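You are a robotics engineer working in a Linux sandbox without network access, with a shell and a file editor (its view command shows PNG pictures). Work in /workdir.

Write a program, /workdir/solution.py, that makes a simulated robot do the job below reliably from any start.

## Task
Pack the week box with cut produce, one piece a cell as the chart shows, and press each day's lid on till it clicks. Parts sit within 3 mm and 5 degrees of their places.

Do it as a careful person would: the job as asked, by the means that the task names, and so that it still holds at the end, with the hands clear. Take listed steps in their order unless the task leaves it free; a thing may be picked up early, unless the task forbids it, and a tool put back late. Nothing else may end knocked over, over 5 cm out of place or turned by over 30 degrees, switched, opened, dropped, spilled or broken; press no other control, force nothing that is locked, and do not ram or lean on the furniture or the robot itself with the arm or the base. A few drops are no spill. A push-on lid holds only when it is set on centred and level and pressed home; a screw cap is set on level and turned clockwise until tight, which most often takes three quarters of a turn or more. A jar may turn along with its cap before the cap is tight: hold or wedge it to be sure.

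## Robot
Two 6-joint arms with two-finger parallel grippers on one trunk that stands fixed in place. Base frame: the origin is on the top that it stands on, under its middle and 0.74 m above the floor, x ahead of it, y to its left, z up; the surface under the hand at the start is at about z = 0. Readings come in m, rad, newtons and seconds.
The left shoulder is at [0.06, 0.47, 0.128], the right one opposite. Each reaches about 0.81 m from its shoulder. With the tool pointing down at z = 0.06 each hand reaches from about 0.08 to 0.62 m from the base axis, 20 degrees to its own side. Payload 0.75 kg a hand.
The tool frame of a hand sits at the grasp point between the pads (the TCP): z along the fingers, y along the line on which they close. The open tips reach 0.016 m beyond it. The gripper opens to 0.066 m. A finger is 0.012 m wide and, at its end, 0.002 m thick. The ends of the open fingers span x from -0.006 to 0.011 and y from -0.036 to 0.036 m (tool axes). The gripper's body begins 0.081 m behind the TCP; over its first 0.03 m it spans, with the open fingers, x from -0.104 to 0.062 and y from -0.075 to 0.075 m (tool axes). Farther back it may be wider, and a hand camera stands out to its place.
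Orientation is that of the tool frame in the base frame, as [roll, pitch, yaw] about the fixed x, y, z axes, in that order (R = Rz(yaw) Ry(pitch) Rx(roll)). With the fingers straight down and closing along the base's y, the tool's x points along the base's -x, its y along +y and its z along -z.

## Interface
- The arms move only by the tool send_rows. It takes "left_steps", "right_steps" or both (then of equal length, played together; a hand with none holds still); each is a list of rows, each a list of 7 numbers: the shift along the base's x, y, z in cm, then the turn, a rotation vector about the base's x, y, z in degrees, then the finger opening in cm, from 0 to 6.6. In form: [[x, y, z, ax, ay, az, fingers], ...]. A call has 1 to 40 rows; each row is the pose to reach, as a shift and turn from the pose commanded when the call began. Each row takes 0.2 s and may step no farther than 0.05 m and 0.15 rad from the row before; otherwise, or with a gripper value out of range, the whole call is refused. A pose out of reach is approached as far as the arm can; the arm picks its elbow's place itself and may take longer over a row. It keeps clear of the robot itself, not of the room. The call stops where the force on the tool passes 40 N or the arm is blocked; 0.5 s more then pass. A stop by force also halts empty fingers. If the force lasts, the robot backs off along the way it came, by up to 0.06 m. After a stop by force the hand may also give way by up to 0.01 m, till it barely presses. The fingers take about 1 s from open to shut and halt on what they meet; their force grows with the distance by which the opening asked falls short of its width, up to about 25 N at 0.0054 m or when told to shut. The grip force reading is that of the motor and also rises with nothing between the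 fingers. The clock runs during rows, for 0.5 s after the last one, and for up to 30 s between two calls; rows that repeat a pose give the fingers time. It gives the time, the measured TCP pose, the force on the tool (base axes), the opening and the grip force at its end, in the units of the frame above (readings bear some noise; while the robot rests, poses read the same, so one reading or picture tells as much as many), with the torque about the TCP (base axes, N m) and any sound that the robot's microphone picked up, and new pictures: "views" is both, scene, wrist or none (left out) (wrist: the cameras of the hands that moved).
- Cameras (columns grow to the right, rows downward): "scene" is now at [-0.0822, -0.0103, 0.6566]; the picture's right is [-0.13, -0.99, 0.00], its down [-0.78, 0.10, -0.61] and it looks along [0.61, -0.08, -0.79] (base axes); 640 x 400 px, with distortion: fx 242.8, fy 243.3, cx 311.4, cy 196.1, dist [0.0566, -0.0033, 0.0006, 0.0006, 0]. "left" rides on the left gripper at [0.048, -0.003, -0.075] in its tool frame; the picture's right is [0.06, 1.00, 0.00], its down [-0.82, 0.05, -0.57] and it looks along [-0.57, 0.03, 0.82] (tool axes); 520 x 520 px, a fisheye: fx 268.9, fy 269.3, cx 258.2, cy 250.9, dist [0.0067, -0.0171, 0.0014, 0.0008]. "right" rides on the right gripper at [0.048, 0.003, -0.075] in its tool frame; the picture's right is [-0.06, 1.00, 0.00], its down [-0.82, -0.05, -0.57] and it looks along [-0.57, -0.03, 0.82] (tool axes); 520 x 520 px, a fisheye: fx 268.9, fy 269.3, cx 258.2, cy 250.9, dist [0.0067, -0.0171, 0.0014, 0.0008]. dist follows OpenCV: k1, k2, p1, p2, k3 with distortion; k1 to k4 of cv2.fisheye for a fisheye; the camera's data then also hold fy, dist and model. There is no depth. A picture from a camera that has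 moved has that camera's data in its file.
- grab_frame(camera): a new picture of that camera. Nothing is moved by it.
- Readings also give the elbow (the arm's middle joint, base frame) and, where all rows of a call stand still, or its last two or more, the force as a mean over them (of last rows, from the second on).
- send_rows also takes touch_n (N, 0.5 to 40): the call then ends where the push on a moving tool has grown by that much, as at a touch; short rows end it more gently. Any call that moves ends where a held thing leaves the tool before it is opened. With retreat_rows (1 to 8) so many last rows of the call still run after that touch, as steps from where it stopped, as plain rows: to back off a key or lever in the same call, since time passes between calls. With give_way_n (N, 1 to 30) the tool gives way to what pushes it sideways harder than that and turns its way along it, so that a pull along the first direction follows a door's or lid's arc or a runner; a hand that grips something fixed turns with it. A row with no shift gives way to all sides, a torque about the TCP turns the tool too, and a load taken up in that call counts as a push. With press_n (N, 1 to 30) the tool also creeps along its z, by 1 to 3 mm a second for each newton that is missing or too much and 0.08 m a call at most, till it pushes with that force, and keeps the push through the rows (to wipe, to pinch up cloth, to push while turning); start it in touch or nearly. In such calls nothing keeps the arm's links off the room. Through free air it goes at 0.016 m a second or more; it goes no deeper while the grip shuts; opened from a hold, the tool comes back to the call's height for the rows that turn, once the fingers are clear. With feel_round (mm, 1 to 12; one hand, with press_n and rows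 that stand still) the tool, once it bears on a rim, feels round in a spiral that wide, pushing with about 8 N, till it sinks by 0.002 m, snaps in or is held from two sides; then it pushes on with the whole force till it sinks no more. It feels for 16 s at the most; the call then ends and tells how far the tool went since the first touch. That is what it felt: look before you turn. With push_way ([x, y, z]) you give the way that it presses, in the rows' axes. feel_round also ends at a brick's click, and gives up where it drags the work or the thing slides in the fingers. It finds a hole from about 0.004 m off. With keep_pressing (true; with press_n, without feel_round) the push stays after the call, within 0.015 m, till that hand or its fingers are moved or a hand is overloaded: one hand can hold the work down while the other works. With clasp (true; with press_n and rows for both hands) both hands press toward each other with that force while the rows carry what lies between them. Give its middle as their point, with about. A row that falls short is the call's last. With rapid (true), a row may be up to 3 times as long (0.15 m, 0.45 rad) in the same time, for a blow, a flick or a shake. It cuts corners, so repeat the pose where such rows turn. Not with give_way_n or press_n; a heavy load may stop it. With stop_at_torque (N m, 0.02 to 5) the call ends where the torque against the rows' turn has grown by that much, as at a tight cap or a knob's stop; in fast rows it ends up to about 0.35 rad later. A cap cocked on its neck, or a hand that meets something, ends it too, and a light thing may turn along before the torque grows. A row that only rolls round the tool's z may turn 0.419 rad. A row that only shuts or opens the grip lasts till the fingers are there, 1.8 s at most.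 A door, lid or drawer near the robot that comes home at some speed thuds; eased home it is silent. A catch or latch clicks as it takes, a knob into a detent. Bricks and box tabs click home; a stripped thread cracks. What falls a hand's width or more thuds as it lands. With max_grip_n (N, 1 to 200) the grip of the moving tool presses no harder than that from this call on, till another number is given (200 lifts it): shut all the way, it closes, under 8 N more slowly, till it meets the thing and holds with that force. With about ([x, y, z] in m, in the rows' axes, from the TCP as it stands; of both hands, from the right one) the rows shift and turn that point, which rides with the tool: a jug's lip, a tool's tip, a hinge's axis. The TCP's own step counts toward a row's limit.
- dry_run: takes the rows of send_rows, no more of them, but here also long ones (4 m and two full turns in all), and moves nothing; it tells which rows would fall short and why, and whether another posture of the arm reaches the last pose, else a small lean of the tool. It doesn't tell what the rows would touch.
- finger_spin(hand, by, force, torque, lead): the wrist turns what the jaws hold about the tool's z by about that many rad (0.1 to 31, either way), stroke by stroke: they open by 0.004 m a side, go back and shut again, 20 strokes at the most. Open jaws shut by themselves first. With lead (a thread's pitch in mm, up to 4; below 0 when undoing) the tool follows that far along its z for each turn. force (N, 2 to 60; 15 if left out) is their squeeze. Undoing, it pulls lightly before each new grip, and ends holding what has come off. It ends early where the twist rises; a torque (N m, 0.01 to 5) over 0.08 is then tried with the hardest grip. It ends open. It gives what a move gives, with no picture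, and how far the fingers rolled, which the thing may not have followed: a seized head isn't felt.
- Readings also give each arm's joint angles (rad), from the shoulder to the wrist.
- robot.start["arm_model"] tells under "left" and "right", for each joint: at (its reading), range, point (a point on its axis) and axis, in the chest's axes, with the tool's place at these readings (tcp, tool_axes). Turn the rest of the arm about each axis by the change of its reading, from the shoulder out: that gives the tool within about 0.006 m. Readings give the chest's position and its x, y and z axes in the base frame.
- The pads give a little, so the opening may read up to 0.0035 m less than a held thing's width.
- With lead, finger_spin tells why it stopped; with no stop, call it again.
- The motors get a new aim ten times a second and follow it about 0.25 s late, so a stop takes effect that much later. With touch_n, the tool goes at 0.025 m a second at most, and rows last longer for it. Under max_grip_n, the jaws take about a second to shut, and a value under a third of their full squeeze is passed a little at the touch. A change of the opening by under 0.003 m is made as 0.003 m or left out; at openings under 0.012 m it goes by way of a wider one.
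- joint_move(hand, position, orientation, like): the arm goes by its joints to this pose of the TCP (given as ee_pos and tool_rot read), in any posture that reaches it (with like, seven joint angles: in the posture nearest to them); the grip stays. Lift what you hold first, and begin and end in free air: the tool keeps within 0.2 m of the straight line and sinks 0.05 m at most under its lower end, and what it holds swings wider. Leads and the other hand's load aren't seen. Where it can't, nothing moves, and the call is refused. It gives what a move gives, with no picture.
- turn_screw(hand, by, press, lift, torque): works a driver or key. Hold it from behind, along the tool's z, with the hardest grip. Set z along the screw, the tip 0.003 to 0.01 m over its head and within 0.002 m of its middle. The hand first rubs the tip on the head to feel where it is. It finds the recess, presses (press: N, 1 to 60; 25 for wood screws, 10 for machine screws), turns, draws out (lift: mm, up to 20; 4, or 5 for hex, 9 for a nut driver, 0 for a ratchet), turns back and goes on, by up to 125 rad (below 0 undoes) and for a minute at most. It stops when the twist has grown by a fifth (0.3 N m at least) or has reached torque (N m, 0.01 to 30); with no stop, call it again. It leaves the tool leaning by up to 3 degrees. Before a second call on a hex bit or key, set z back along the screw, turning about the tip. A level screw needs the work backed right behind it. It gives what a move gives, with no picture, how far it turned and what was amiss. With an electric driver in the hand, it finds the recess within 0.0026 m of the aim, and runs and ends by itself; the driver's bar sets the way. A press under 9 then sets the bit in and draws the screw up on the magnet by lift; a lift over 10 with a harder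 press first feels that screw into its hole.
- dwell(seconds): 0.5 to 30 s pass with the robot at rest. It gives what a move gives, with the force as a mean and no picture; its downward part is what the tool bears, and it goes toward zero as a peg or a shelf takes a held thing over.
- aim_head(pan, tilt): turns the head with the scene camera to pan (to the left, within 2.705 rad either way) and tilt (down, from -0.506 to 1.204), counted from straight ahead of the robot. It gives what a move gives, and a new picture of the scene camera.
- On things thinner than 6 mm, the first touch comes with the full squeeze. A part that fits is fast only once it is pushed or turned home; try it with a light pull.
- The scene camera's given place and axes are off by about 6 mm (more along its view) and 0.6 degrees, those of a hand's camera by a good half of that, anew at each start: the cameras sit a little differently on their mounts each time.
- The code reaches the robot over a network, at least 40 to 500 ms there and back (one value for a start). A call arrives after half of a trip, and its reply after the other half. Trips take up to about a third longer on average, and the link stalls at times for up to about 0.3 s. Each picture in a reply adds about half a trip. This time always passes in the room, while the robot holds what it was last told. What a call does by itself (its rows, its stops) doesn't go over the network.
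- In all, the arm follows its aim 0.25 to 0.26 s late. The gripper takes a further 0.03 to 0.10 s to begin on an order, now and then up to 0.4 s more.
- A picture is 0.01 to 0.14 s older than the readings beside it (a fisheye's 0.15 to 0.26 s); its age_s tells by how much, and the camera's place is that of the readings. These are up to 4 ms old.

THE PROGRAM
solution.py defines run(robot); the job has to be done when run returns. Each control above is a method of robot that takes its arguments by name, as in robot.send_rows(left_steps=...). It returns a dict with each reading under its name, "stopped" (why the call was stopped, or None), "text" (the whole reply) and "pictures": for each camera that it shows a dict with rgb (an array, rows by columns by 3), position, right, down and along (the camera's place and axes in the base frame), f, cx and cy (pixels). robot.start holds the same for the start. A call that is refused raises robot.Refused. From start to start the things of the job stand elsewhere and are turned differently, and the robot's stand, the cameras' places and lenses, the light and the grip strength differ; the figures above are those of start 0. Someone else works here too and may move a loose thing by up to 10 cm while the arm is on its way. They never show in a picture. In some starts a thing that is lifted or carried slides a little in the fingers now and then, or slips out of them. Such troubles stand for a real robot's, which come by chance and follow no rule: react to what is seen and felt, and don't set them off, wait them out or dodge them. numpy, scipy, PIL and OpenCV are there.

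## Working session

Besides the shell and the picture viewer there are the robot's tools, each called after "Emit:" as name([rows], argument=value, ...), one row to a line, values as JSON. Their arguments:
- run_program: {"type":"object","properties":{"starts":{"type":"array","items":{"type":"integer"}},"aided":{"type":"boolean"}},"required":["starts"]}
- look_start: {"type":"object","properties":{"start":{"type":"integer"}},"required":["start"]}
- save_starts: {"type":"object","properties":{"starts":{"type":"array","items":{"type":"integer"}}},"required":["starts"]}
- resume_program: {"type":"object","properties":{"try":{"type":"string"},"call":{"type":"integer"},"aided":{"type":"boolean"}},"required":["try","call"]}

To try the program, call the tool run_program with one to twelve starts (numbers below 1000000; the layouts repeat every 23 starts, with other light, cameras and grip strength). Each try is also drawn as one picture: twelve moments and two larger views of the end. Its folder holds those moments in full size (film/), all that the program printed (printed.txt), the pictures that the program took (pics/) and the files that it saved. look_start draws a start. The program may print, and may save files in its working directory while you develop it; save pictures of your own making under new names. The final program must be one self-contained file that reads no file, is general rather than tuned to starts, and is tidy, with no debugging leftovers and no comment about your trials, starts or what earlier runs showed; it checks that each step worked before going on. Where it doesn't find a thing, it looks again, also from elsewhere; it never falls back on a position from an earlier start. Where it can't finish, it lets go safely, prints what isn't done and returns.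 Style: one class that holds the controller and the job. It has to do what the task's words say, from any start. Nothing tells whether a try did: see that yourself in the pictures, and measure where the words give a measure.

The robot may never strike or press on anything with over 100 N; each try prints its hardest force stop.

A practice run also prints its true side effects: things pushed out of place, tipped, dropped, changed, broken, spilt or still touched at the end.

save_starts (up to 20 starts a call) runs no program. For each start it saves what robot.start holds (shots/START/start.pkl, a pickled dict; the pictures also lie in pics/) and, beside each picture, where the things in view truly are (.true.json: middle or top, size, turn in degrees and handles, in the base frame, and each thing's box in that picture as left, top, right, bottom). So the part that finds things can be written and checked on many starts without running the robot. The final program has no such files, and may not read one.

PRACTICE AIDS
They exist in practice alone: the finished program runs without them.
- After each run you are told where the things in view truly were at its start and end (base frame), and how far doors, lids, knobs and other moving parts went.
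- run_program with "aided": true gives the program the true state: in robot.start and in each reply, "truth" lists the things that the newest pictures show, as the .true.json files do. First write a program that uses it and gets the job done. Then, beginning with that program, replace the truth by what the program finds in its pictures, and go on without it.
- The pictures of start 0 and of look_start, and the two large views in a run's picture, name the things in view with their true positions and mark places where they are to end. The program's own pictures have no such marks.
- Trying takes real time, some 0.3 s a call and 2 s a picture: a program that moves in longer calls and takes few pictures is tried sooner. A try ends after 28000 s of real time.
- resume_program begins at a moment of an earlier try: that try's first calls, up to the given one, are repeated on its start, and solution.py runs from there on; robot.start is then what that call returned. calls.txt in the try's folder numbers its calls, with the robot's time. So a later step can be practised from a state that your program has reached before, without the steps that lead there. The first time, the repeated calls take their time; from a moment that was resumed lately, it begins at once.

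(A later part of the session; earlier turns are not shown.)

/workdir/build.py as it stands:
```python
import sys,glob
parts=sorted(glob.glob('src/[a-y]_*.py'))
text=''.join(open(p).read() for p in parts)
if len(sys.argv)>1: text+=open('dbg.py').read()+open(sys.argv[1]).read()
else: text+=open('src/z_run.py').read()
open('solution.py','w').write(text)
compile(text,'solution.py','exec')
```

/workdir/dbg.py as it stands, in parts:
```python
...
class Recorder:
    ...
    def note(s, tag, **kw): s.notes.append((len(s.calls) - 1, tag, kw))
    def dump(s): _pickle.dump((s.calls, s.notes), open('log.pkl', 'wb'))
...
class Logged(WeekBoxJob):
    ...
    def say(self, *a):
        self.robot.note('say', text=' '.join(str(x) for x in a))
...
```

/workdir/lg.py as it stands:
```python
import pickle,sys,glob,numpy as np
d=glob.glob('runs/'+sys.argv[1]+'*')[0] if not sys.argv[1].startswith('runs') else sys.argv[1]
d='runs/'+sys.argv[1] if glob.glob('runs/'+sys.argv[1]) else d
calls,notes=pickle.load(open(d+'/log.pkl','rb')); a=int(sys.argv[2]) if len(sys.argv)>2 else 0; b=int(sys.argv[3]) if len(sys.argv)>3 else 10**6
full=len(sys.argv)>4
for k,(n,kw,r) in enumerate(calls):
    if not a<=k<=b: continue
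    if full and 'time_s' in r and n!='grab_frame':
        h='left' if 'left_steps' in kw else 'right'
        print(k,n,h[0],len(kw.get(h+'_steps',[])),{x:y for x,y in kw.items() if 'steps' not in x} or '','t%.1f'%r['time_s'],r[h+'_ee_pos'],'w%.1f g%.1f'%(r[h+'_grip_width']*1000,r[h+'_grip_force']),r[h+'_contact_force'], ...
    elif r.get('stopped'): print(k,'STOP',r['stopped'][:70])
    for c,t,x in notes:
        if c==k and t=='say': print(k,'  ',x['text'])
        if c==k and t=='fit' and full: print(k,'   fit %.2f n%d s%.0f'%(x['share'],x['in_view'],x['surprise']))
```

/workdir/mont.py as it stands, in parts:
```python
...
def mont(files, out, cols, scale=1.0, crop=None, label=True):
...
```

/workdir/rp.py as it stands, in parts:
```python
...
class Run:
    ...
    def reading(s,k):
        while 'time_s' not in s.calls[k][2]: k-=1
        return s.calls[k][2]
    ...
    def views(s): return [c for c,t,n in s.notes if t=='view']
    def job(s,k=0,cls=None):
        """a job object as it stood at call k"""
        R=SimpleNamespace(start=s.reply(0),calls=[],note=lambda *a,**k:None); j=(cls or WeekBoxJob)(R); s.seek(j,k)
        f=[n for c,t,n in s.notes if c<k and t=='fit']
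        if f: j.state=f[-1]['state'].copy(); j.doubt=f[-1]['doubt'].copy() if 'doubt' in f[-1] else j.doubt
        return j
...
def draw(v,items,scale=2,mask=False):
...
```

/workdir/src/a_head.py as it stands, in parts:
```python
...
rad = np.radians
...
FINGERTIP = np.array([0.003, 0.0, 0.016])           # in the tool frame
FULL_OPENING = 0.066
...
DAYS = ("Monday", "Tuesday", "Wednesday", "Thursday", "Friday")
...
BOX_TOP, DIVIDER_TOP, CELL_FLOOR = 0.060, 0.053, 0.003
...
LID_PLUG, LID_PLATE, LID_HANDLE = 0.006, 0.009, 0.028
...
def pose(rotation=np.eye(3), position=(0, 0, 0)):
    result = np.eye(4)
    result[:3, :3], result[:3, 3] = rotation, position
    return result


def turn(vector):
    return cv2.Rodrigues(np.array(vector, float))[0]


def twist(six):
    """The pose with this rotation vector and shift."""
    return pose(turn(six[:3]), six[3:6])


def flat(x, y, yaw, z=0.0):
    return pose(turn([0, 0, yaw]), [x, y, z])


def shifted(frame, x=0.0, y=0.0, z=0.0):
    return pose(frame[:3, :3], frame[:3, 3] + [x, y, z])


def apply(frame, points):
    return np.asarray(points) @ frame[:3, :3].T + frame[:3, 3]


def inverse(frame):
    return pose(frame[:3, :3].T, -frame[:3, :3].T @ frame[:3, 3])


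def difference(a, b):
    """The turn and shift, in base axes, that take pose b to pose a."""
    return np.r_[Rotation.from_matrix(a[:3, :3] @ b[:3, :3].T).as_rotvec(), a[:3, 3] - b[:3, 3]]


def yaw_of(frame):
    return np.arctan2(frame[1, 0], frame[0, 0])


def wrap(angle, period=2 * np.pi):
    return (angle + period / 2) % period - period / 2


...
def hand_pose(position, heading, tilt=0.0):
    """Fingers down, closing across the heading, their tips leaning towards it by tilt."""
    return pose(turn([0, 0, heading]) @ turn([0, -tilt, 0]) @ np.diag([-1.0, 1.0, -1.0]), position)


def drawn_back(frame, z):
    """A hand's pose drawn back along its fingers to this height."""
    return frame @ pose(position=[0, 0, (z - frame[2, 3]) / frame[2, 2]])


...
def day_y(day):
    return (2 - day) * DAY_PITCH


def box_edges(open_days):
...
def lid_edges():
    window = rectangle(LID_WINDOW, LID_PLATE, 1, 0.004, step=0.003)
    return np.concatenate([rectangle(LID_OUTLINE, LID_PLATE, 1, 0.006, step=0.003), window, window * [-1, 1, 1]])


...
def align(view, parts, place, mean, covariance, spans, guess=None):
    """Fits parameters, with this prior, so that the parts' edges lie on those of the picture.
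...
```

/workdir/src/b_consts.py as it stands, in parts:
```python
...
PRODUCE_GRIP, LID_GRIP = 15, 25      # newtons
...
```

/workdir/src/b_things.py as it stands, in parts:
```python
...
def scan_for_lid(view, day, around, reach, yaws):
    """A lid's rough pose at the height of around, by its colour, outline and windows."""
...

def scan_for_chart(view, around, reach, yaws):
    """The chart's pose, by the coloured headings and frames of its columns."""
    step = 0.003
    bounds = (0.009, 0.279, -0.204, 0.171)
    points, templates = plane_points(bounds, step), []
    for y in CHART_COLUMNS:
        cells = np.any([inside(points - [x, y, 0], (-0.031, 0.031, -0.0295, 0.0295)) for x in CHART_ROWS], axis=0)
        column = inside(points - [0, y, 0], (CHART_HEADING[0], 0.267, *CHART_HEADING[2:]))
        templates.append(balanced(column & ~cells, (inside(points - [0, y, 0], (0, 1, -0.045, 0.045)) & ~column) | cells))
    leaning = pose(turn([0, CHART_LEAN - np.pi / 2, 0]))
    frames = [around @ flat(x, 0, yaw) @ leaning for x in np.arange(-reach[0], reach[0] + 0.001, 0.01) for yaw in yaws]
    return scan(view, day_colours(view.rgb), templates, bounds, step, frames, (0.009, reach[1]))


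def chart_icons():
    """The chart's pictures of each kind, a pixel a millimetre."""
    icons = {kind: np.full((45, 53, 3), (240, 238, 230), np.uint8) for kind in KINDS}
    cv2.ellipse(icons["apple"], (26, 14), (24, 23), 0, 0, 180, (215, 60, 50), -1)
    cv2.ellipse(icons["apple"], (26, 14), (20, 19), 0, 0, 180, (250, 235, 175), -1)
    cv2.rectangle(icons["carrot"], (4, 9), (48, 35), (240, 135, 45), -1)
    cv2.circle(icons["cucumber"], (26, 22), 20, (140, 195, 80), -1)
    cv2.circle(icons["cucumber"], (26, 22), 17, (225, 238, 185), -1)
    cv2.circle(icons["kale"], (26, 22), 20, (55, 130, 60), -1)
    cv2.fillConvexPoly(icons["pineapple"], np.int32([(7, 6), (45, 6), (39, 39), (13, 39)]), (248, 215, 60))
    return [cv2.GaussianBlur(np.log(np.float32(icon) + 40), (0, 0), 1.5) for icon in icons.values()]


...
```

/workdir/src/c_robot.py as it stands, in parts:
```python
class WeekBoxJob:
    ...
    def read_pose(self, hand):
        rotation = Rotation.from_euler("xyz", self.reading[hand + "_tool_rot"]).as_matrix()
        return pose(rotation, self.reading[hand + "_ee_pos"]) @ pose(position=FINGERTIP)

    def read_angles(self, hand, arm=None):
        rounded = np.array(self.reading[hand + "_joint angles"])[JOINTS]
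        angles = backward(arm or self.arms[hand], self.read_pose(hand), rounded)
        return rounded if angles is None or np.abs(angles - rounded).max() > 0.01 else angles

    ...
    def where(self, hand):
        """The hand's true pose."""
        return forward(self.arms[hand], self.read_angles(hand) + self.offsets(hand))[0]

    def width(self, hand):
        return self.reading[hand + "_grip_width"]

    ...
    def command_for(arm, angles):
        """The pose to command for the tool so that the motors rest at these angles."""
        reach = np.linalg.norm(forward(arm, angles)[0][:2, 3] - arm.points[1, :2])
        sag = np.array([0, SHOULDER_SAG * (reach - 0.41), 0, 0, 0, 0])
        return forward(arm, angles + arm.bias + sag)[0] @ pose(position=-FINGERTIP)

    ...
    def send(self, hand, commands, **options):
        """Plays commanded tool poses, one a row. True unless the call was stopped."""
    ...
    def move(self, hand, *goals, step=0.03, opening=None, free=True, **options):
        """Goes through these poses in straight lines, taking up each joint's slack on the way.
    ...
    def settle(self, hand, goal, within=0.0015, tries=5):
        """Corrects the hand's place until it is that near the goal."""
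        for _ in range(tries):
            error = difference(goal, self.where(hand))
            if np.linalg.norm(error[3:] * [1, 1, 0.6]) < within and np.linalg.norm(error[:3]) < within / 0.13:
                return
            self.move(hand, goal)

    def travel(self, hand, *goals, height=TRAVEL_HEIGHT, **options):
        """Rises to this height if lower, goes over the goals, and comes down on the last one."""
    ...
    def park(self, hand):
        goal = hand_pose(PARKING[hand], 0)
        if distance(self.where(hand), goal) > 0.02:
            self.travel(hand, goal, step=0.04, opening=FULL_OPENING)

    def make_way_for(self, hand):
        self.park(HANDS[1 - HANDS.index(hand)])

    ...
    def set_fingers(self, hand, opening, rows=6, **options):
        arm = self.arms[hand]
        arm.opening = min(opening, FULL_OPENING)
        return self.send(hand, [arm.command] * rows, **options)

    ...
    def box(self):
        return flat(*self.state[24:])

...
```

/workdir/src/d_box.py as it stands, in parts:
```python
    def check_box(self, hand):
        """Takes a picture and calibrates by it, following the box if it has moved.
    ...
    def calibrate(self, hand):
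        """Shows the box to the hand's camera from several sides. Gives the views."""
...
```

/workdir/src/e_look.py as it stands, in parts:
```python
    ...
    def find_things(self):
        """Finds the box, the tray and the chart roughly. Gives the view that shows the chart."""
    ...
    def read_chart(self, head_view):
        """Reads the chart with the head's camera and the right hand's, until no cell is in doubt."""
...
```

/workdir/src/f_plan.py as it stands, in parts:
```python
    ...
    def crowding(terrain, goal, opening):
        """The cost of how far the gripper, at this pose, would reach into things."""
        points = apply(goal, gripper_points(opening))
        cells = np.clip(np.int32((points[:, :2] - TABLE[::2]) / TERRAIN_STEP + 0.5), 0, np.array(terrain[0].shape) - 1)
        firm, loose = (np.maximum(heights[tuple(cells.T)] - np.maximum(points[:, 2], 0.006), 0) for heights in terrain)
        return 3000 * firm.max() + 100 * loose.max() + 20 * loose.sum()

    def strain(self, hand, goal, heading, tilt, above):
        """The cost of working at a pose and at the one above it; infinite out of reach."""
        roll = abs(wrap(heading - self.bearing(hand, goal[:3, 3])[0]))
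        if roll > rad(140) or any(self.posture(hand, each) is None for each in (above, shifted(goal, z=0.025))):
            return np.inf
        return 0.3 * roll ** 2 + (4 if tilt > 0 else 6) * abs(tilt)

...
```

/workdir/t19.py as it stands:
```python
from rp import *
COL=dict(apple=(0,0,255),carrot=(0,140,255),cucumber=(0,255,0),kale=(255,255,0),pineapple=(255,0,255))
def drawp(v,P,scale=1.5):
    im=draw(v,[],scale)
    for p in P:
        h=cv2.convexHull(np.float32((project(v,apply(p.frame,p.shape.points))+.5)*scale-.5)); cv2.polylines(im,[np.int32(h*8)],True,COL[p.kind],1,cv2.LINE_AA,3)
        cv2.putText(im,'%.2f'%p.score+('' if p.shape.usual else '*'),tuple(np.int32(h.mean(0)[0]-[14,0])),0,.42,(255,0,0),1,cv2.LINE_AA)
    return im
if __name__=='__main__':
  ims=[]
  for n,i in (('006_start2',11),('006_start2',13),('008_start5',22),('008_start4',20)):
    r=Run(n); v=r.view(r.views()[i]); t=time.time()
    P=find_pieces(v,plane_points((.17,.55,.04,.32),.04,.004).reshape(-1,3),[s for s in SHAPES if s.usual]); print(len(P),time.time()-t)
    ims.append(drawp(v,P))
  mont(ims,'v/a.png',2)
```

```bash
cd /workdir && python3 - <<'E'
s=open('src/b_things.py').read()
s=s.replace('''def scan_for_chart(view''','''def fit_lid(view, mask, guess, doubt, spans):
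    """Fits a lid's pose in the base frame. Gives it and the share of its edges that were seen."""
    model = lid_edges()
    values, _, [(on_edge, in_view)] = align(
        view, [(view.log, mask, model)], lambda at: [inverse(view.frame) @ guess @ twist(at)],
        np.zeros(6), np.diag(np.square(doubt)), spans)
    return guess @ twist(values), on_edge / max(in_view, 0.3 * len(model))


def scan_for_chart(view''')
open('src/b_things.py','w').write(s)
E
cat > src/h_lids.py <<'E'

    # ------------------------------------------------------------ lids

    def find_lids(self, view):
        for day in range(len(DAYS)):
            score, lid = scan_for_lid(view, day, flat(0.4, -0.25, 0), (0.3, 0.4), rad(np.arange(0, 180, 6)))
            if score > 0.15:
                self.lids[day] = lid

    def lid_grasp(self, day):
        lid, ways = self.lids[day], []
        terrain = self.terrain(lid)
        for heading in (0, np.pi):
            goal = lid @ hand_pose((0, 0, LID_PLATE + 0.001), heading)
            cost = self.strain("right", goal, yaw_of(lid) + heading, 0, drawn_back(goal, 0.13))
            ways.append((cost + self.crowding(terrain, goal, LID_OPENING), goal))
        return min(ways, key=lambda way: way[0])[1]

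    def look_at_lid(self, day, reach, yaws):
        view = self.check_box("right")
        score, guess = scan_for_lid(view, day, self.lids[day], (reach, reach), yaws)
        lid, share = fit_lid(view, view.mask, guess, (0.01, 0.01, 0.05, 0.005, 0.005, 0.003), (5, 3, 2, 1.5))
        self.say('lid', day, 'score %.2f share %.2f' % (score, share), (1000 * difference(lid, self.lids[day])).round(0))
        self.lids[day] = lid

    def seat(self, day):
        return self.box @ flat(0, day_y(day), 0, BOX_TOP - LID_PLUG)

    def take_lid(self, day):
        hand = "right"
        self.make_way_for(hand)
        self.travel(hand, drawn_back(self.lid_grasp(day), 0.12), height=0.12, opening=FULL_OPENING)
        self.look_at_lid(day, 0.03, rad(np.arange(-20, 21, 4)))
        self.move(hand, drawn_back(self.lid_grasp(day), 0.05))
        self.look_at_lid(day, 0.006, [0])
        goal = self.lid_grasp(day)
        above = drawn_back(goal, 0.035)
        self.move(hand, above, opening=LID_OPENING)
        self.settle(hand, above)
        self.move(hand, goal, step=0.01, free=False)
        self.set_fingers(hand, 0, rows=8, max_grip_n=LID_GRIP)
        self.say('lid grip', self.width(hand), (1000 * difference(self.where(hand), goal)).round(1))
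        held = inverse(self.where(hand)) @ self.lids.pop(day)
        self.move(hand, shifted(goal, z=0.03), drawn_back(goal, 0.11), step=0.015)
        return held

    def look_at_held(self, day, held):
        hand, arm = "right", self.arms["right"]
        arm.load = apply(held, [(x, y, LID_PLATE) for x in (-0.097, 0, 0.097) for y in (-0.034, 0.034)])
        view = self.check_box(hand)
        frame = view.frame @ inverse(view.mount)
        lid, share = fit_lid(view, view.open_mask, frame @ held, (0.05, 0.05, 0.03, 0.004, 0.002, 0.002), (5, 3, 2, 1.5))
        self.say('held', view.shows_box, 'share %.2f' % share, (1000 * difference(inverse(frame) @ lid, held)).round(1), 'off seat', (1000 * difference(inverse(self.seat(day)) @ lid, pose(turn([0, 0, np.pi * (abs(wrap(yaw_of(lid) - yaw_of(self.box))) > 2)])))).round(1))
        self.robot.note('held', lid=lid)
        return inverse(frame) @ lid

    def close(self, day):
        hand = "right"
        held = self.take_lid(day)
        held = self.look_at_held(day, held)
        turned = min((0, np.pi), key=lambda by: abs(wrap(yaw_of(self.seat(day) @ flat(0, 0, by) @ inverse(held)) + np.pi)))

        def goal(z):
            return self.seat(day) @ flat(0, 0, turned, z) @ inverse(held)

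        self.travel(hand, goal(0.04), height=0.11)
        held = self.look_at_held(day, held)
        self.move(hand, goal(0.012), step=0.012)
        self.settle(hand, goal(0.012), 0.001)
        held = self.look_at_held(day, held)
        self.settle(hand, goal(0.012), 0.001)
        self.move(hand, goal(0.002), step=0.005, free=False)
        held = self.look_at_held(day, held)
        for force in (10, 20, 30):
            self.send(hand, [self.arms[hand].command] * 10, press_n=force, push_way=[0, 0, -1])
            self.say('press', force, self.reading['text'][:300].replace('\n', ' | '))
            self.say({k: v for k, v in self.reading.items() if 'left' not in k and k not in ('text', 'pictures', 'truth')})
            self.arms[hand].command = self.command_for(self.arms[hand], self.read_angles(hand))
            held = self.look_at_held(day, held)
        self.set_fingers(hand, LID_OPENING)
        self.arms[hand].load = None
        self.closed.add(day)
        self.move(hand, drawn_back(self.where(hand), 0.13), step=0.015)
        self.set_fingers(hand, FULL_OPENING)
        self.check_box(hand)
E
echo "LID_OPENING = 0.03" >> src/b_consts.py
cat > e6.py <<'E'
def run(robot):
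    np.set_printoptions(suppress=True,linewidth=200)
    R=Recorder(robot); j=Logged(R)
    try:
        hv=j.find_things(); j.find_lids(hv); j.calibrate('right'); j.read_chart(hv)
        for day in range(2): j.close(day)
        j.park('right')
    except Exception as e: print(_tb.format_exc()[-500:])
    finally: R.dump(); print(len(j.closed),j.reading['time_s'],len(R.calls))
E
python3 build.py e6.py
```

```text
(no output)
```

Emit:
run_program(starts=[3], aided=true)

```text
start 3: the program ran to its end; ended at 118 s after 57 calls; force stops 1, the hardest at 48 N; side effects: none; picture: runs/012_start3/film.png
truly, at the start (base frame, m): week box middle [0.329, -0.162, 0.03], turned -89.0 degrees; kale floret middle [0.5, 0.261, 0.023], turned -84.0 degrees; cucumber round middle [0.435, 0.26, 0.024], turned -67.0 degrees; apple wedge middle [0.243, 0.256, 0.018], turned -66.0 degrees; carrot stub middle [0.372, 0.256, 0.019], turned -88.0 degrees; apple wedge middle [0.245, 0.183, 0.018], turned -107.0 degrees; pineapple cube middle [0.309, 0.254, 0.025], turned -88.0 degrees; pineapple cube middle [0.31, 0.183, 0.025], turned -65.0 degrees; kale floret middle [0.502, 0.19, 0.023], turned -90.0 degrees; cucumber round middle [0.438, 0.188, 0.024], turned -102.0 degrees; apple wedge middle [0.249, 0.111, 0.018], turned -107.0 degrees; carrot stub middle [0.373, 0.186, 0.019], turned -110.0 degrees; kale floret middle [0.503, 0.116, 0.023], turned -106.0 degrees; cucumber round middle [0.438, 0.115, 0.024], turned -69.0 degrees; pineapple cube middle [0.309, 0.115, 0.025], turned -104.0 degrees; carrot stub middle [0.375, 0.116, 0.019], turned -69.0 degrees
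truly, at the end (base frame, m): week box middle [0.33, -0.16, 0.03], turned -89.0 degrees; kale floret middle [0.5, 0.261, 0.023], turned -84.0 degrees; cucumber round middle [0.435, 0.26, 0.024], turned -67.0 degrees; apple wedge middle [0.243, 0.256, 0.018], turned -66.0 degrees; carrot stub middle [0.372, 0.256, 0.019], turned -88.0 degrees; apple wedge middle [0.245, 0.183, 0.018], turned -107.0 degrees; pineapple cube middle [0.309, 0.254, 0.025], turned -88.0 degrees; pineapple cube middle [0.31, 0.183, 0.025], turned -65.0 degrees; kale floret middle [0.502, 0.19, 0.023], turned -90.0 degrees; cucumber round middle [0.438, 0.188, 0.024], turned -102.0 degrees; apple wedge middle [0.249, 0.111, 0.018], turned -107.0 degrees; carrot stub middle [0.373, 0.186, 0.019], turned -110.0 degrees; kale floret middle [0.503, 0.116, 0.023], turned -106.0 degrees; cucumber round middle [0.438, 0.115, 0.024], turned -69.0 degrees; pineapple cube middle [0.309, 0.115, 0.025], turned -104.0 degrees; carrot stub middle [0.375, 0.116, 0.019], turned -69.0 degrees

    held = self.take_lid(day)
  File "solution.py", line 1376, in take_lid
    self.move(hand, goal, step=0.01, free=False)
    ~~~~~~~~~^^^^^^^^^^^^^^^^^^^^^^^^^^^^^^^^^^^
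  File "solution.py", line 833, in move
    raise Setback(f"the {hand} hand was stopped: {self.reading['stopped']}")
<run_path>.Setback: the right hand was stopped: stopped in row 4 (right hand): the force on the tool passed its limit at 48 N (the readings are from after the stop); the commanded pose is now the measured one

1 117.8 58
```

```bash
cd /workdir && python3 lg.py 012_start3 24 100 f; cat > t46.py <<'E'
from t19 import *
r=Run(sys.argv[1]); a,b=int(sys.argv[2]),int(sys.argv[3]); ims=[]
for k in r.views():
    if a<=k<=b:
        v=r.view(k); h=r.note(k,'held'); items=[]
        if h: items.append((apply(h['lid'],lid_edges()[:,0]),(0,255,255)))
        f=r.note(k,'fit')
        if f: items.append((apply(flat(*f['state'][24:]),box_edges(range(5))[::2,0]),(0,255,0)))
        im=draw(v,items,1.0); cv2.putText(im,str(k),(5,20),0,.7,(255,255,255),2); ims.append(im)
mont(ims,'v/a.png',4,.8)
E
python3 t46.py 012_start3 25 100
```

```text
24 send_rows r 4  t58.0 [0.5309, -0.4532, 0.0533] w30.1 g0.2 [-1.8, 0.0, -0.7]  
25 send_rows r 6  t59.8 [0.5311, -0.4535, 0.0274] w30.1 g0.1 [-4.9, 0.5, -1.2]  
26 send_rows r 8 {'max_grip_n': 25} t62.5 [0.5315, -0.4535, 0.0278] w11.0 g21.2 [-3.7, 0.2, -0.9]  
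26    lid grip 0.011 [-1.5  0.6 -0.   0.7  0.5 -0. ]
27 send_rows r 11  t65.3 [0.5323, -0.4521, 0.1283] w11.0 g21.1 [4.0, 0.3, -0.2]  
28    held False share 0.86 [-13.6  -3.9  -3.2   1.    0.6   0.9] off seat [  -3.6  -12.9 1622.1  188.2 -418.2   44.1]
29 send_rows r 22  t70.6 [0.3359, -0.0286, 0.127] w11.0 g20.8 [-6.1, -8.6, -2.8]  
30    fit 0.85 n246 s4
30    held True share 0.89 [-34.8  -2.4   2.9   0.1  -0.1   3.6] off seat [38.  -4.3  0.3 -1.8  0.5 38.4]
31 send_rows r 6  t72.6 [0.3367, -0.028, 0.0974] w11.0 g21.4 [-1.1, -3.0, -1.3]  
32 send_rows r 4  t74.1 [0.3363, -0.0268, 0.0992] w11.0 g20.5 [4.5, 4.6, 1.0]  
33 send_rows r 4  t75.5 [0.338, -0.0283, 0.099] w11.0 g21.2 [2.4, 5.1, 0.0]  
34    fit 0.82 n178 s2
34    held True share 0.86 [ 0.2  5.4  1.9  0.1 -0.1  0.2] off seat [-2.5  0.8 -0.   0.7 -0.8 10.9]
35 send_rows r 5  t77.3 [0.3365, -0.0275, 0.0921] w11.0 g21.4 [-0.2, -0.1, 2.1]  
36    fit 0.86 n159 s2
36    held True share 0.86 [-39.6  -7.4   1.7  -0.1   0.1   0. ] off seat [41.1 -2.8  0.3 -0.9 -0.2  3.7]
37 send_rows r 10 {'press_n': 10, 'push_way': [0, 0, -1]} t80.1 [0.3367, -0.0275, 0.0897] w11.0 g21.4 [-0.3, -0.5, 15.9]  
37    press 10 time_s: 80.1 | left_ee_pos: [0.2437, 0.3828, 0.2471] | left_tool_rot: [3.142, -0.002, 3.138] | left_contact_force: [-0.2, 0.6, -0.1] | left_mean force: [-0.07, 0.27, -0.09] | left_wrist_torque: [-0.02, 0.03, -0.02] | left_grip_width: 0.0659 | left_grip_force: 0.1 | left_joint angles: [0.443, -0.511, 0.0, 1.99, 0.0,
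37    {'stopped': None, 'time_s': 80.1, 'right_ee_pos': [0.3367, -0.0275, 0.0897], 'right_tool_rot': [3.105, -0.052, -3.134], 'right_contact_force': [-0.3, -0.5, 15.9], 'right_mean force': [0.3, 0.71, 10.49], 'right_wrist_torque': [-0.28, 0.22, 0.04], 'right_grip_width': 0.011, 'right_grip_force': 21.4, 'right_joint angles': [0.988, 0.632, 0.0, 1.094, 0.065, 1.417, 0.97], 'right_elbow': [0.1839, -0.282, 0.335], "right joints allow a turn about the tool's z of": [2.094, -4.014], 'chest position': [0.0, 0.0, 0.1281], 'chest axes': [[1.0, 0.0, 0.0002], [0.0, 1.0, 0.0], [-0.0002, 0.0, 1.0]], 'head pan, tilt': [-0.298, 1.045], 'heard': 'snap'}
38    fit 0.89 n155 s4
38    held True share 0.87 [-30.2  11.8   2.1   0.2   0.6  -0.4] off seat [83.7  1.3 -1.6 -1.1 -0.1  1.6]
39 send_rows r 10 {'press_n': 20, 'push_way': [0, 0, -1]} t82.9 [0.337, -0.0271, 0.0893] w11.0 g20.9 [-3.3, -5.2, 21.4]  
39    press 20 time_s: 82.9 | left_ee_pos: [0.2437, 0.3827, 0.2471] | left_tool_rot: [3.142, -0.002, 3.138] | left_contact_force: [-0.4, 0.1, 0.0] | left_mean force: [-0.13, 0.03, 0.05] | left_wrist_torque: [-0.01, 0.02, -0.04] | left_grip_width: 0.0659 | left_grip_force: 0.1 | left_joint angles: [0.443, -0.511, 0.0, 1.99, 0.0, 1
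39    {'stopped': None, 'time_s': 82.9, 'right_ee_pos': [0.337, -0.0271, 0.0893], 'right_tool_rot': [3.096, -0.045, -3.135], 'right_contact_force': [-3.3, -5.2, 21.4], 'right_mean force': [-2.95, -4.37, 20.34], 'right_wrist_torque': [-0.39, 0.18, 0.03], 'right_grip_width': 0.011, 'right_grip_force': 20.9, 'right_joint angles': [0.988, 0.623, 0.0, 1.108, 0.065, 1.398, 0.969], 'right_elbow': [0.1829, -0.2831, 0.3369], "right joints allow a turn about the tool's z of": [2.094, -4.014], 'chest position': [0.0, 0.0, 0.1281], 'chest axes': [[1.0, 0.0, 0.0002], [0.0, 1.0, 0.0], [-0.0002, 0.0, 1.0]], 'head pan, tilt': [-0.298, 1.045]}
40    fit 0.89 n151 s3
40    held True share 0.87 [63.5 15.3 -2.5  0.3  0.6 -0.8] off seat [29.4 10.4 -0.  -1.2  0.7  1.9]
41 send_rows r 10 {'press_n': 30, 'push_way': [0, 0, -1]} t86.7 [0.3392, -0.0266, 0.0836] w11.2 g21.5 [-3.3, -5.1, 32.7]  
41    press 30 time_s: 86.7 | left_ee_pos: [0.2437, 0.3827, 0.2471] | left_tool_rot: [3.142, -0.002, 3.138] | left_contact_force: [-0.6, 0.4, -0.3] | left_mean force: [-0.03, 0.05, -0.03] | left_wrist_torque: [0.0, 0.0, -0.04] | left_grip_width: 0.0659 | left_grip_force: 0.0 | left_joint angles: [0.443, -0.511, 0.0, 1.99, 0.0, 1.
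41    {'stopped': None, 'time_s': 86.7, 'right_ee_pos': [0.3392, -0.0266, 0.0836], 'right_tool_rot': [3.082, -0.035, -3.135], 'right_contact_force': [-3.3, -5.1, 32.7], 'right_mean force': [-3.92, -6.51, 29.29], 'right_wrist_torque': [-0.56, 0.38, 0.1], 'right_grip_width': 0.0112, 'right_grip_force': 21.5, 'right_joint angles': [0.984, 0.62, 0.0, 1.134, 0.065, 1.358, 0.965], 'right_elbow': [0.183, -0.2839, 0.338], "right joints allow a turn about the tool's z of": [2.094, -4.014], 'chest position': [0.0, 0.0, 0.1281], 'chest axes': [[1.0, 0.0, 0.0004], [0.0, 1.0, 0.0], [-0.0004, 0.0, 1.0]], 'head pan, tilt': [-0.298, 1.045]}
42    held False share 0.72 [44.2 34.6 15.5  2.1 -1.2 -3.7] off seat [ -0.8  35.1 -14.8  -1.    0.9  -0.4]
43 send_rows r 6  t88.9 [0.343, -0.0274, 0.0835] w28.6 g0.1 [-4.2, -8.0, 28.4]  
44 send_rows r 8  t91.1 [0.3407, -0.0304, 0.117] w30.2 g0.1 [3.3, 4.3, 2.0]  
45 send_rows r 6  t93.2 [0.3404, -0.0303, 0.117] w65.9 g0.0 [3.4, 4.4, 0.7]  
46    fit 0.86 n295 s7
47 send_rows r 23  t98.7 [0.2352, -0.4529, 0.1165] w65.9 g0.0 [-1.1, 0.9, 2.7]  
48    fit 0.64 n975 s21
48    lid 1 score 0.79 share 1.00 [-1.  0. 42.  3. -5.  1.]
49 send_rows r 40  t107.5 [0.2382, -0.4676, 0.0416] w65.9 g0.1 [1.8, -0.4, -4.2]  
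50    lid 1 score 0.55 share 0.96 [ 4.  3.  3. -1.  2. -1.]
51 send_rows r 4  t109.3 [0.2393, -0.4656, 0.0315] w29.9 g0.2 [-1.3, -0.3, 2.0]  
52 send_rows r 4  t110.7 [0.239, -0.465, 0.0344] w29.9 g0.0 [-3.4, -0.2, 0.2]  
53 send_rows r 4  t112.1 [0.2399, -0.4651, 0.036] w29.9 g0.0 [-4.5, 0.6, -1.3]  
54 send_rows r 4  t113.5 [0.2398, -0.4655, 0.0391] w29.9 g0.0 [-3.5, 0.7, -1.8]  
55 send_rows r 4  t114.9 [0.2398, -0.4646, 0.0423] w29.9 g0.0 [-3.0, 0.1, 1.7]  
56 send_rows r 4  t116.2 [0.2385, -0.464, 0.0432] w29.9 g0.1 [-3.7, 0.8, 0.5]  
57 send_rows r 5  t117.8 [0.2458, -0.464, 0.0251] w28.6 g0.0 [-2.3, -0.2, 5.4] stopped in row 4 (right hand): the force on the tool passed its limit at 48 N (the readings are from after the stop); the commanded pose is now the measured one 
```

View /workdir/v/a.png

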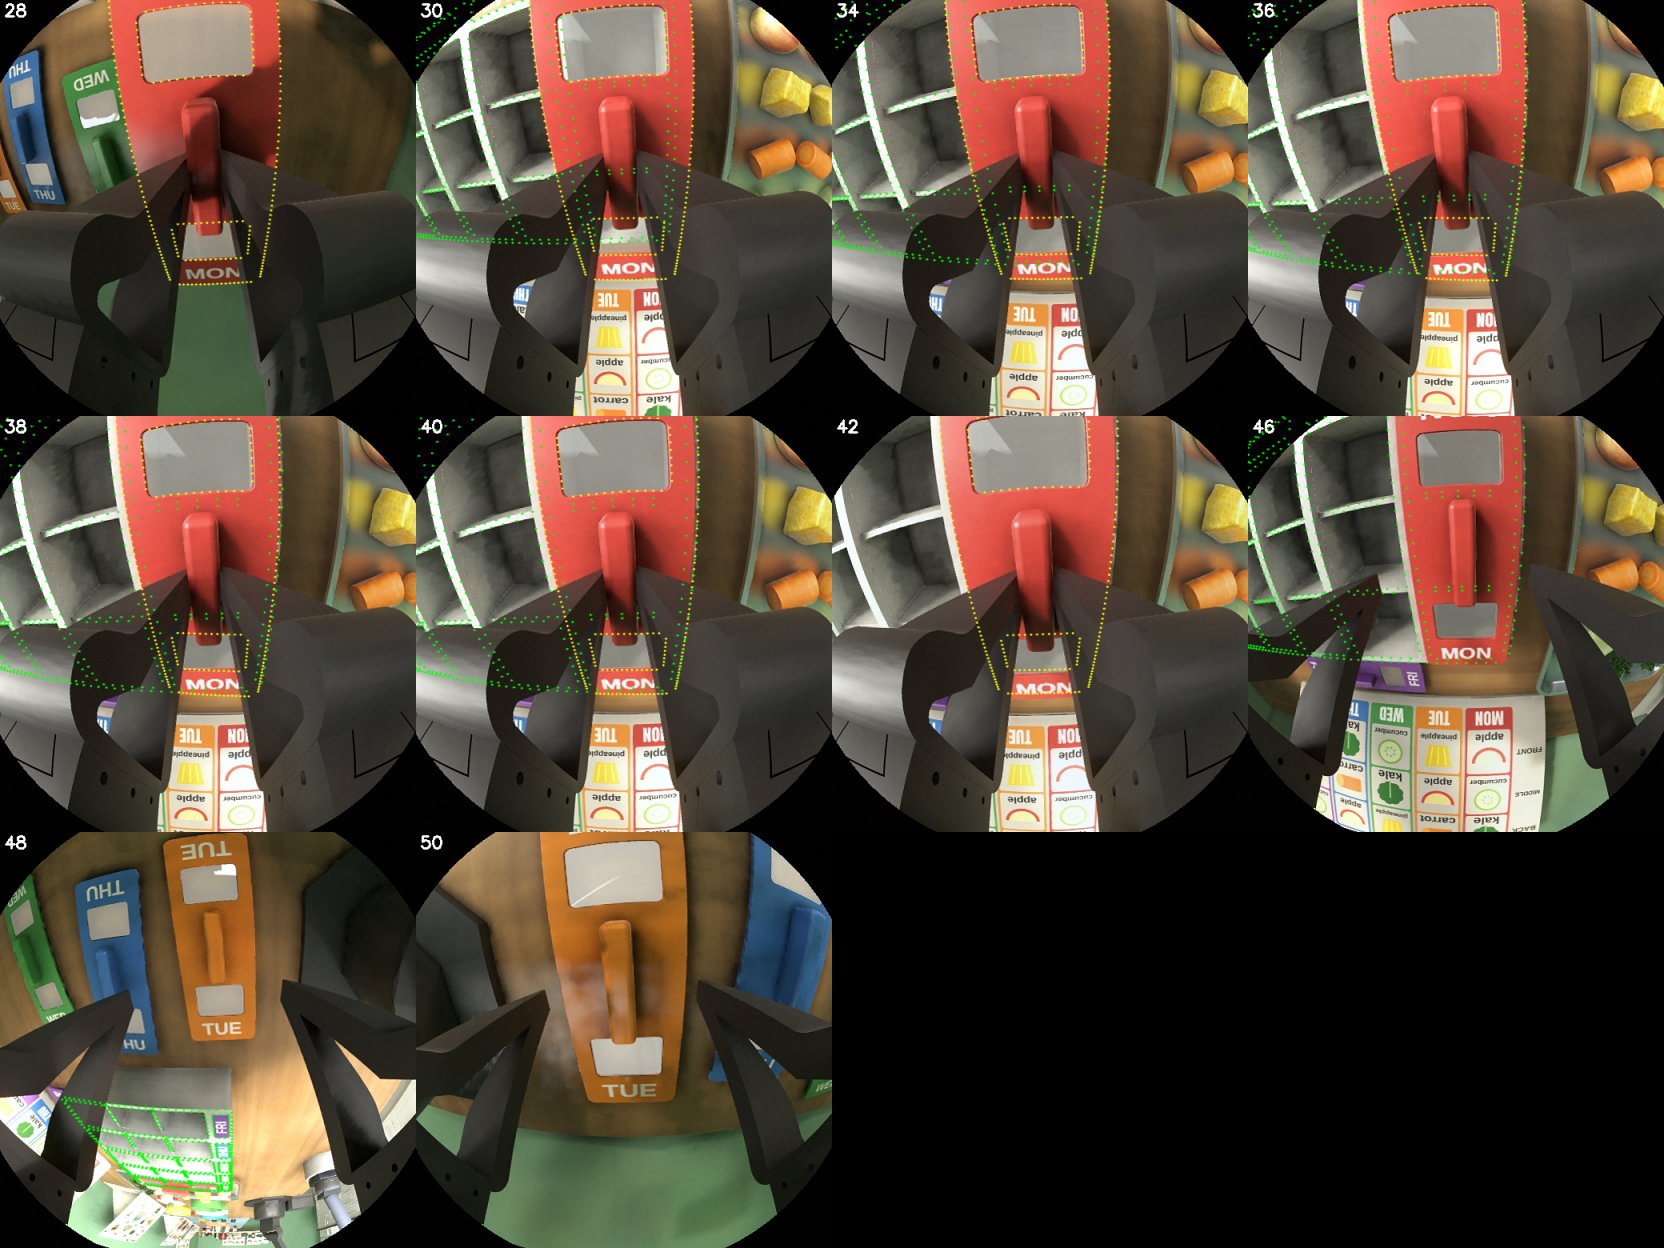

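```bash
cd /workdir && cat > t47.py <<'E'
from t19 import *
r=Run('012_start3')
for k in (37,39,41,43): print(k,r.calls[k][2]['text'][-700:].replace('\n',' | '),'\n')
v=r.view(46); j=r.job(47); S=j.box@flat(0,day_y(0),0,.054)
for d in ((.05,.05,.05,.005,.005,.005),(.003,.003,.05,.005,.005,.005)):
    lid,sh=fit_lid(v,v.mask,S,d,(5,3,2,1.5)); print(sh,difference(inverse(S)@lid,np.eye(4))*1000)
cv2.imwrite('v/a.png',draw(v,[(apply(lid,lid_edges()[:,0]),(0,255,255))],2))
E
python3 t47.py
```

```text
37 _width: 0.0659 | left_grip_force: 0.1 | left_joint angles: [0.443, -0.511, 0.0, 1.99, 0.0, 1.665, 0.44] | left_elbow: [-0.0261, 0.5109, 0.4192] | right_ee_pos: [0.3367, -0.0275, 0.0897] | right_tool_rot: [3.105, -0.052, -3.134] | right_contact_force: [-0.3, -0.5, 15.9] | right_mean force: [0.3, 0.71, 10.49] | right_wrist_torque: [-0.28, 0.22, 0.04] | right_grip_width: 0.011 | right_grip_force: 21.4 | right_joint angles: [0.988, 0.632, 0.0, 1.094, 0.065, 1.417, 0.97] | right_elbow: [0.1839, -0.282, 0.335] | right joints allow a turn about the tool's z of: [2.094, -4.014] | chest position: [0.0, 0.0, 0.1281] | chest axes: [[1.0, 0.0, 0.0002], [0.0, 1.0, 0.0], [-0.0002, 0.0, 1.0]] | head pan, tilt: [-0.298, 1.045] | heard: snap 

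39 ft_grip_width: 0.0659 | left_grip_force: 0.1 | left_joint angles: [0.443, -0.511, 0.0, 1.99, 0.0, 1.665, 0.44] | left_elbow: [-0.0261, 0.5109, 0.4192] | right_ee_pos: [0.337, -0.0271, 0.0893] | right_tool_rot: [3.096, -0.045, -3.135] | right_contact_force: [-3.3, -5.2, 21.4] | right_mean force: [-2.95, -4.37, 20.34] | right_wrist_torque: [-0.39, 0.18, 0.03] | right_grip_width: 0.011 | right_grip_force: 20.9 | right_joint angles: [0.988, 0.623, 0.0, 1.108, 0.065, 1.398, 0.969] | right_elbow: [0.1829, -0.2831, 0.3369] | right joints allow a turn about the tool's z of: [2.094, -4.014] | chest position: [0.0, 0.0, 0.1281] | chest axes: [[1.0, 0.0, 0.0002], [0.0, 1.0, 0.0], [-0.0002, 0.0, 1.0]] | head pan, tilt: [-0.298, 1.045] 

41 left_grip_width: 0.0659 | left_grip_force: 0.0 | left_joint angles: [0.443, -0.511, 0.0, 1.99, 0.0, 1.665, 0.44] | left_elbow: [-0.0261, 0.5109, 0.4192] | right_ee_pos: [0.3392, -0.0266, 0.0836] | right_tool_rot: [3.082, -0.035, -3.135] | right_contact_force: [-3.3, -5.1, 32.7] | right_mean force: [-3.92, -6.51, 29.29] | right_wrist_torque: [-0.56, 0.38, 0.1] | right_grip_width: 0.0112 | right_grip_force: 21.5 | right_joint angles: [0.984, 0.62, 0.0, 1.134, 0.065, 1.358, 0.965] | right_elbow: [0.183, -0.2839, 0.338] | right joints allow a turn about the tool's z of: [2.094, -4.014] | chest position: [0.0, 0.0, 0.1281] | chest axes: [[1.0, 0.0, 0.0004], [0.0, 1.0, 0.0], [-0.0004, 0.0, 1.0]] | head pan, tilt: [-0.298, 1.045] 

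43 eft_grip_width: 0.0659 | left_grip_force: 0.0 | left_joint angles: [0.443, -0.511, 0.0, 1.99, 0.0, 1.665, 0.44] | left_elbow: [-0.0261, 0.5109, 0.4192] | right_ee_pos: [0.343, -0.0274, 0.0835] | right_tool_rot: [3.077, -0.028, -3.126] | right_contact_force: [-4.2, -8.0, 28.4] | right_mean force: [-3.73, -7.43, 29.09] | right_wrist_torque: [-0.37, 0.38, 0.17] | right_grip_width: 0.0286 | right_grip_force: 0.1 | right_joint angles: [0.979, 0.62, 0.0, 1.136, 0.061, 1.349, 0.951] | right_elbow: [0.1839, -0.2851, 0.3381] | right joints allow a turn about the tool's z of: [2.094, -4.014] | chest position: [0.0, 0.0, 0.1281] | chest axes: [[1.0, 0.0, 0.0003], [0.0, 1.0, 0.0], [-0.0003, 0.0, 1.0]] | head pan, tilt: [-0.298, 1.045] 

0.8809798077839177 [ 0.4336 12.547  -5.9406 -0.8976  0.4261  2.6832]
0.8359305032869665 [-0.2171  4.3649 -4.8263 -0.9408  0.283   2.1817]
```

View /workdir/v/a.png

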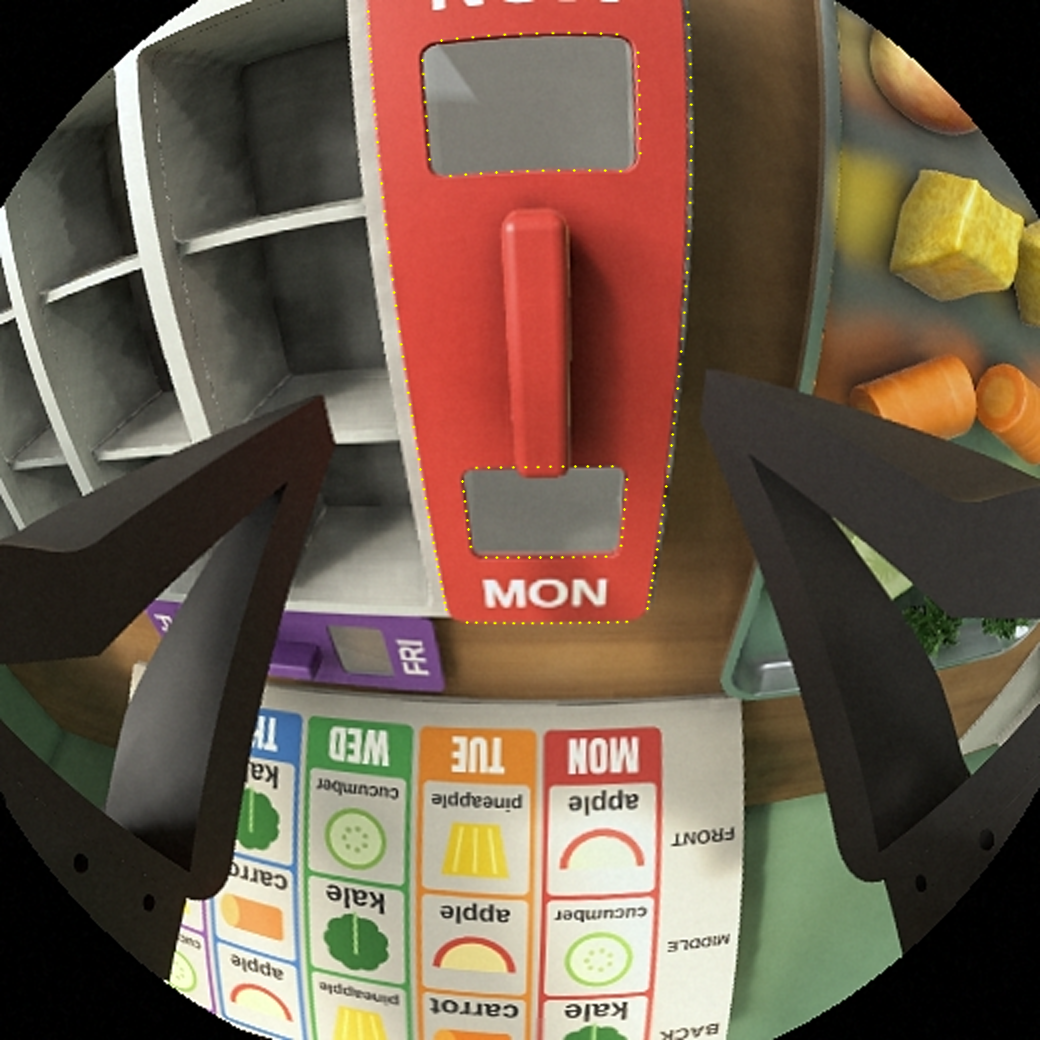

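View /workdir/runs/012_start3/film.png

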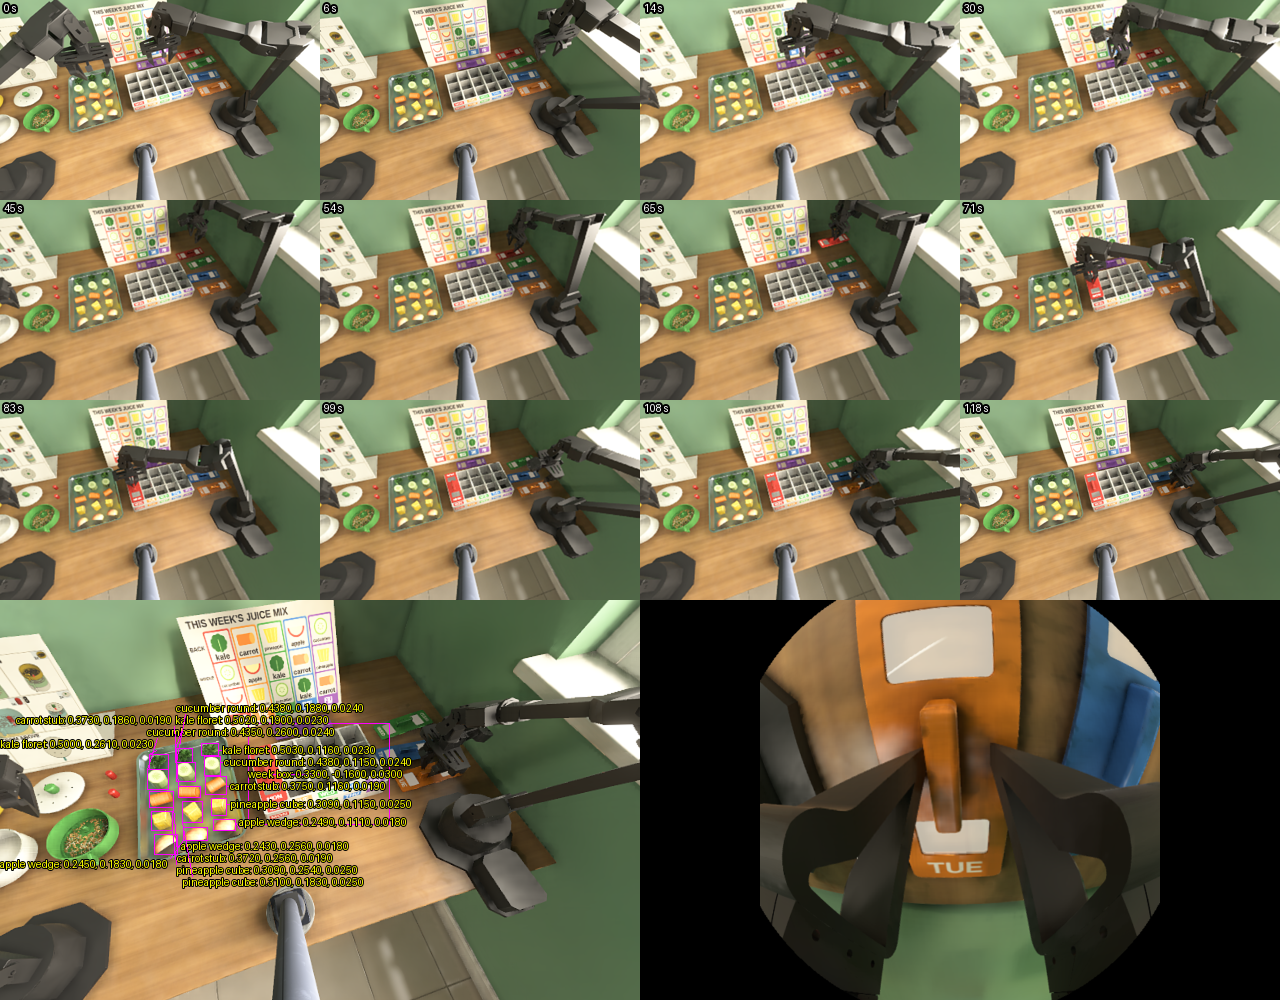

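```bash
cd /workdir && cat > t48.py <<'E'
import pickle,glob,numpy as np
for f in sorted(glob.glob('runs/*/log.pkl')):
    try: calls,notes=pickle.load(open(f,'rb'))
    except Exception as e: continue
    for k,(n,kw,r) in enumerate(calls[:-1]):
        if isinstance(r,dict) and r.get('stopped'):
            h='left' if 'left_steps' in kw else 'right'
            for m in range(k+1,min(k+3,len(calls))):
                if calls[m][0]=='send_rows' and h+'_steps' in calls[m][1]:
                    print(f[5:16],k,r['stopped'][20:70],r[h+'_ee_pos'],np.round(calls[m][1][h+'_steps'][-1][:3],2),np.round((np.array(calls[m][2][h+'_ee_pos'])-r[h+'_ee_pos'])*100,2)); break
E
python3 t48.py | head -30
```

```text
007_start4/ 36 ft hand): the held thing left the tool; the comman [0.246, 0.1696, 0.06] [  0.09 -19.6    3.35] [  0.15 -19.49   2.62]
008_start4/ 102 ft hand): the held thing left the tool; the comman [0.2316, 0.2468, 0.0647] [0. 0. 0.] [ 0.    0.   -0.01]
008_start4/ 134 ft hand): the held thing left the tool; the comman [0.2348, 0.1835, 0.0629] [0. 0. 0.] [-0.12  0.03  0.03]
008_start5/ 65 ft hand): the held thing left the tool; the comman [0.2217, 0.1617, 0.065] [0. 0. 0.] [ 0.01 -0.04  0.01]
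008_start5/ 98 ft hand): the held thing left the tool; the comman [0.221, 0.2363, 0.0652] [0. 0. 0.] [-0.01  0.   -0.01]
008_start5/ 131 ft hand): the held thing left the tool; the comman [0.2278, 0.1695, 0.0668] [0. 0. 0.] [-0.02  0.03  0.01]
```

```bash
cd /workdir && cat > e7.py <<'E'
def run(robot):
    np.set_printoptions(suppress=True,linewidth=200,precision=1)
    R=Recorder(robot); j=Logged(R); h='right'; arm=j.arms[h]
    try:
        j.park('left')
        for p in ((.3,-.05,.2),(.25,-.4,.2),(.55,-.4,.2)):
            G=hand_pose(p,0); A=shifted(G,z=.04)
            for _ in range(3): j.move(h,A); j.move(h,G)
            C=arm.command.copy(); up=shifted(C,z=.04); j.send(h,[up]*4); j.send(h,[C]*4); m0=j.read_pose(h)
            ok=j.send(h,[shifted(C,z=.01*k) for k in range(1,8)],touch_n=.5); at=j.read_pose(h)@pose(position=-FINGERTIP)
            print(ok,j.reading['stopped'][:150] if not ok else '', 'cmd-meas',1000*difference(arm.command,at))
            j.send(h,[shifted(arm.command,z=.01),up,up,up]); j.send(h,[C]*4); print('  miss',1000*difference(j.read_pose(h),m0))
    except Exception as e: print(_tb.format_exc()[-500:])
    finally: R.dump()
E
python3 build.py e7.py
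```

```text
(no output)
```

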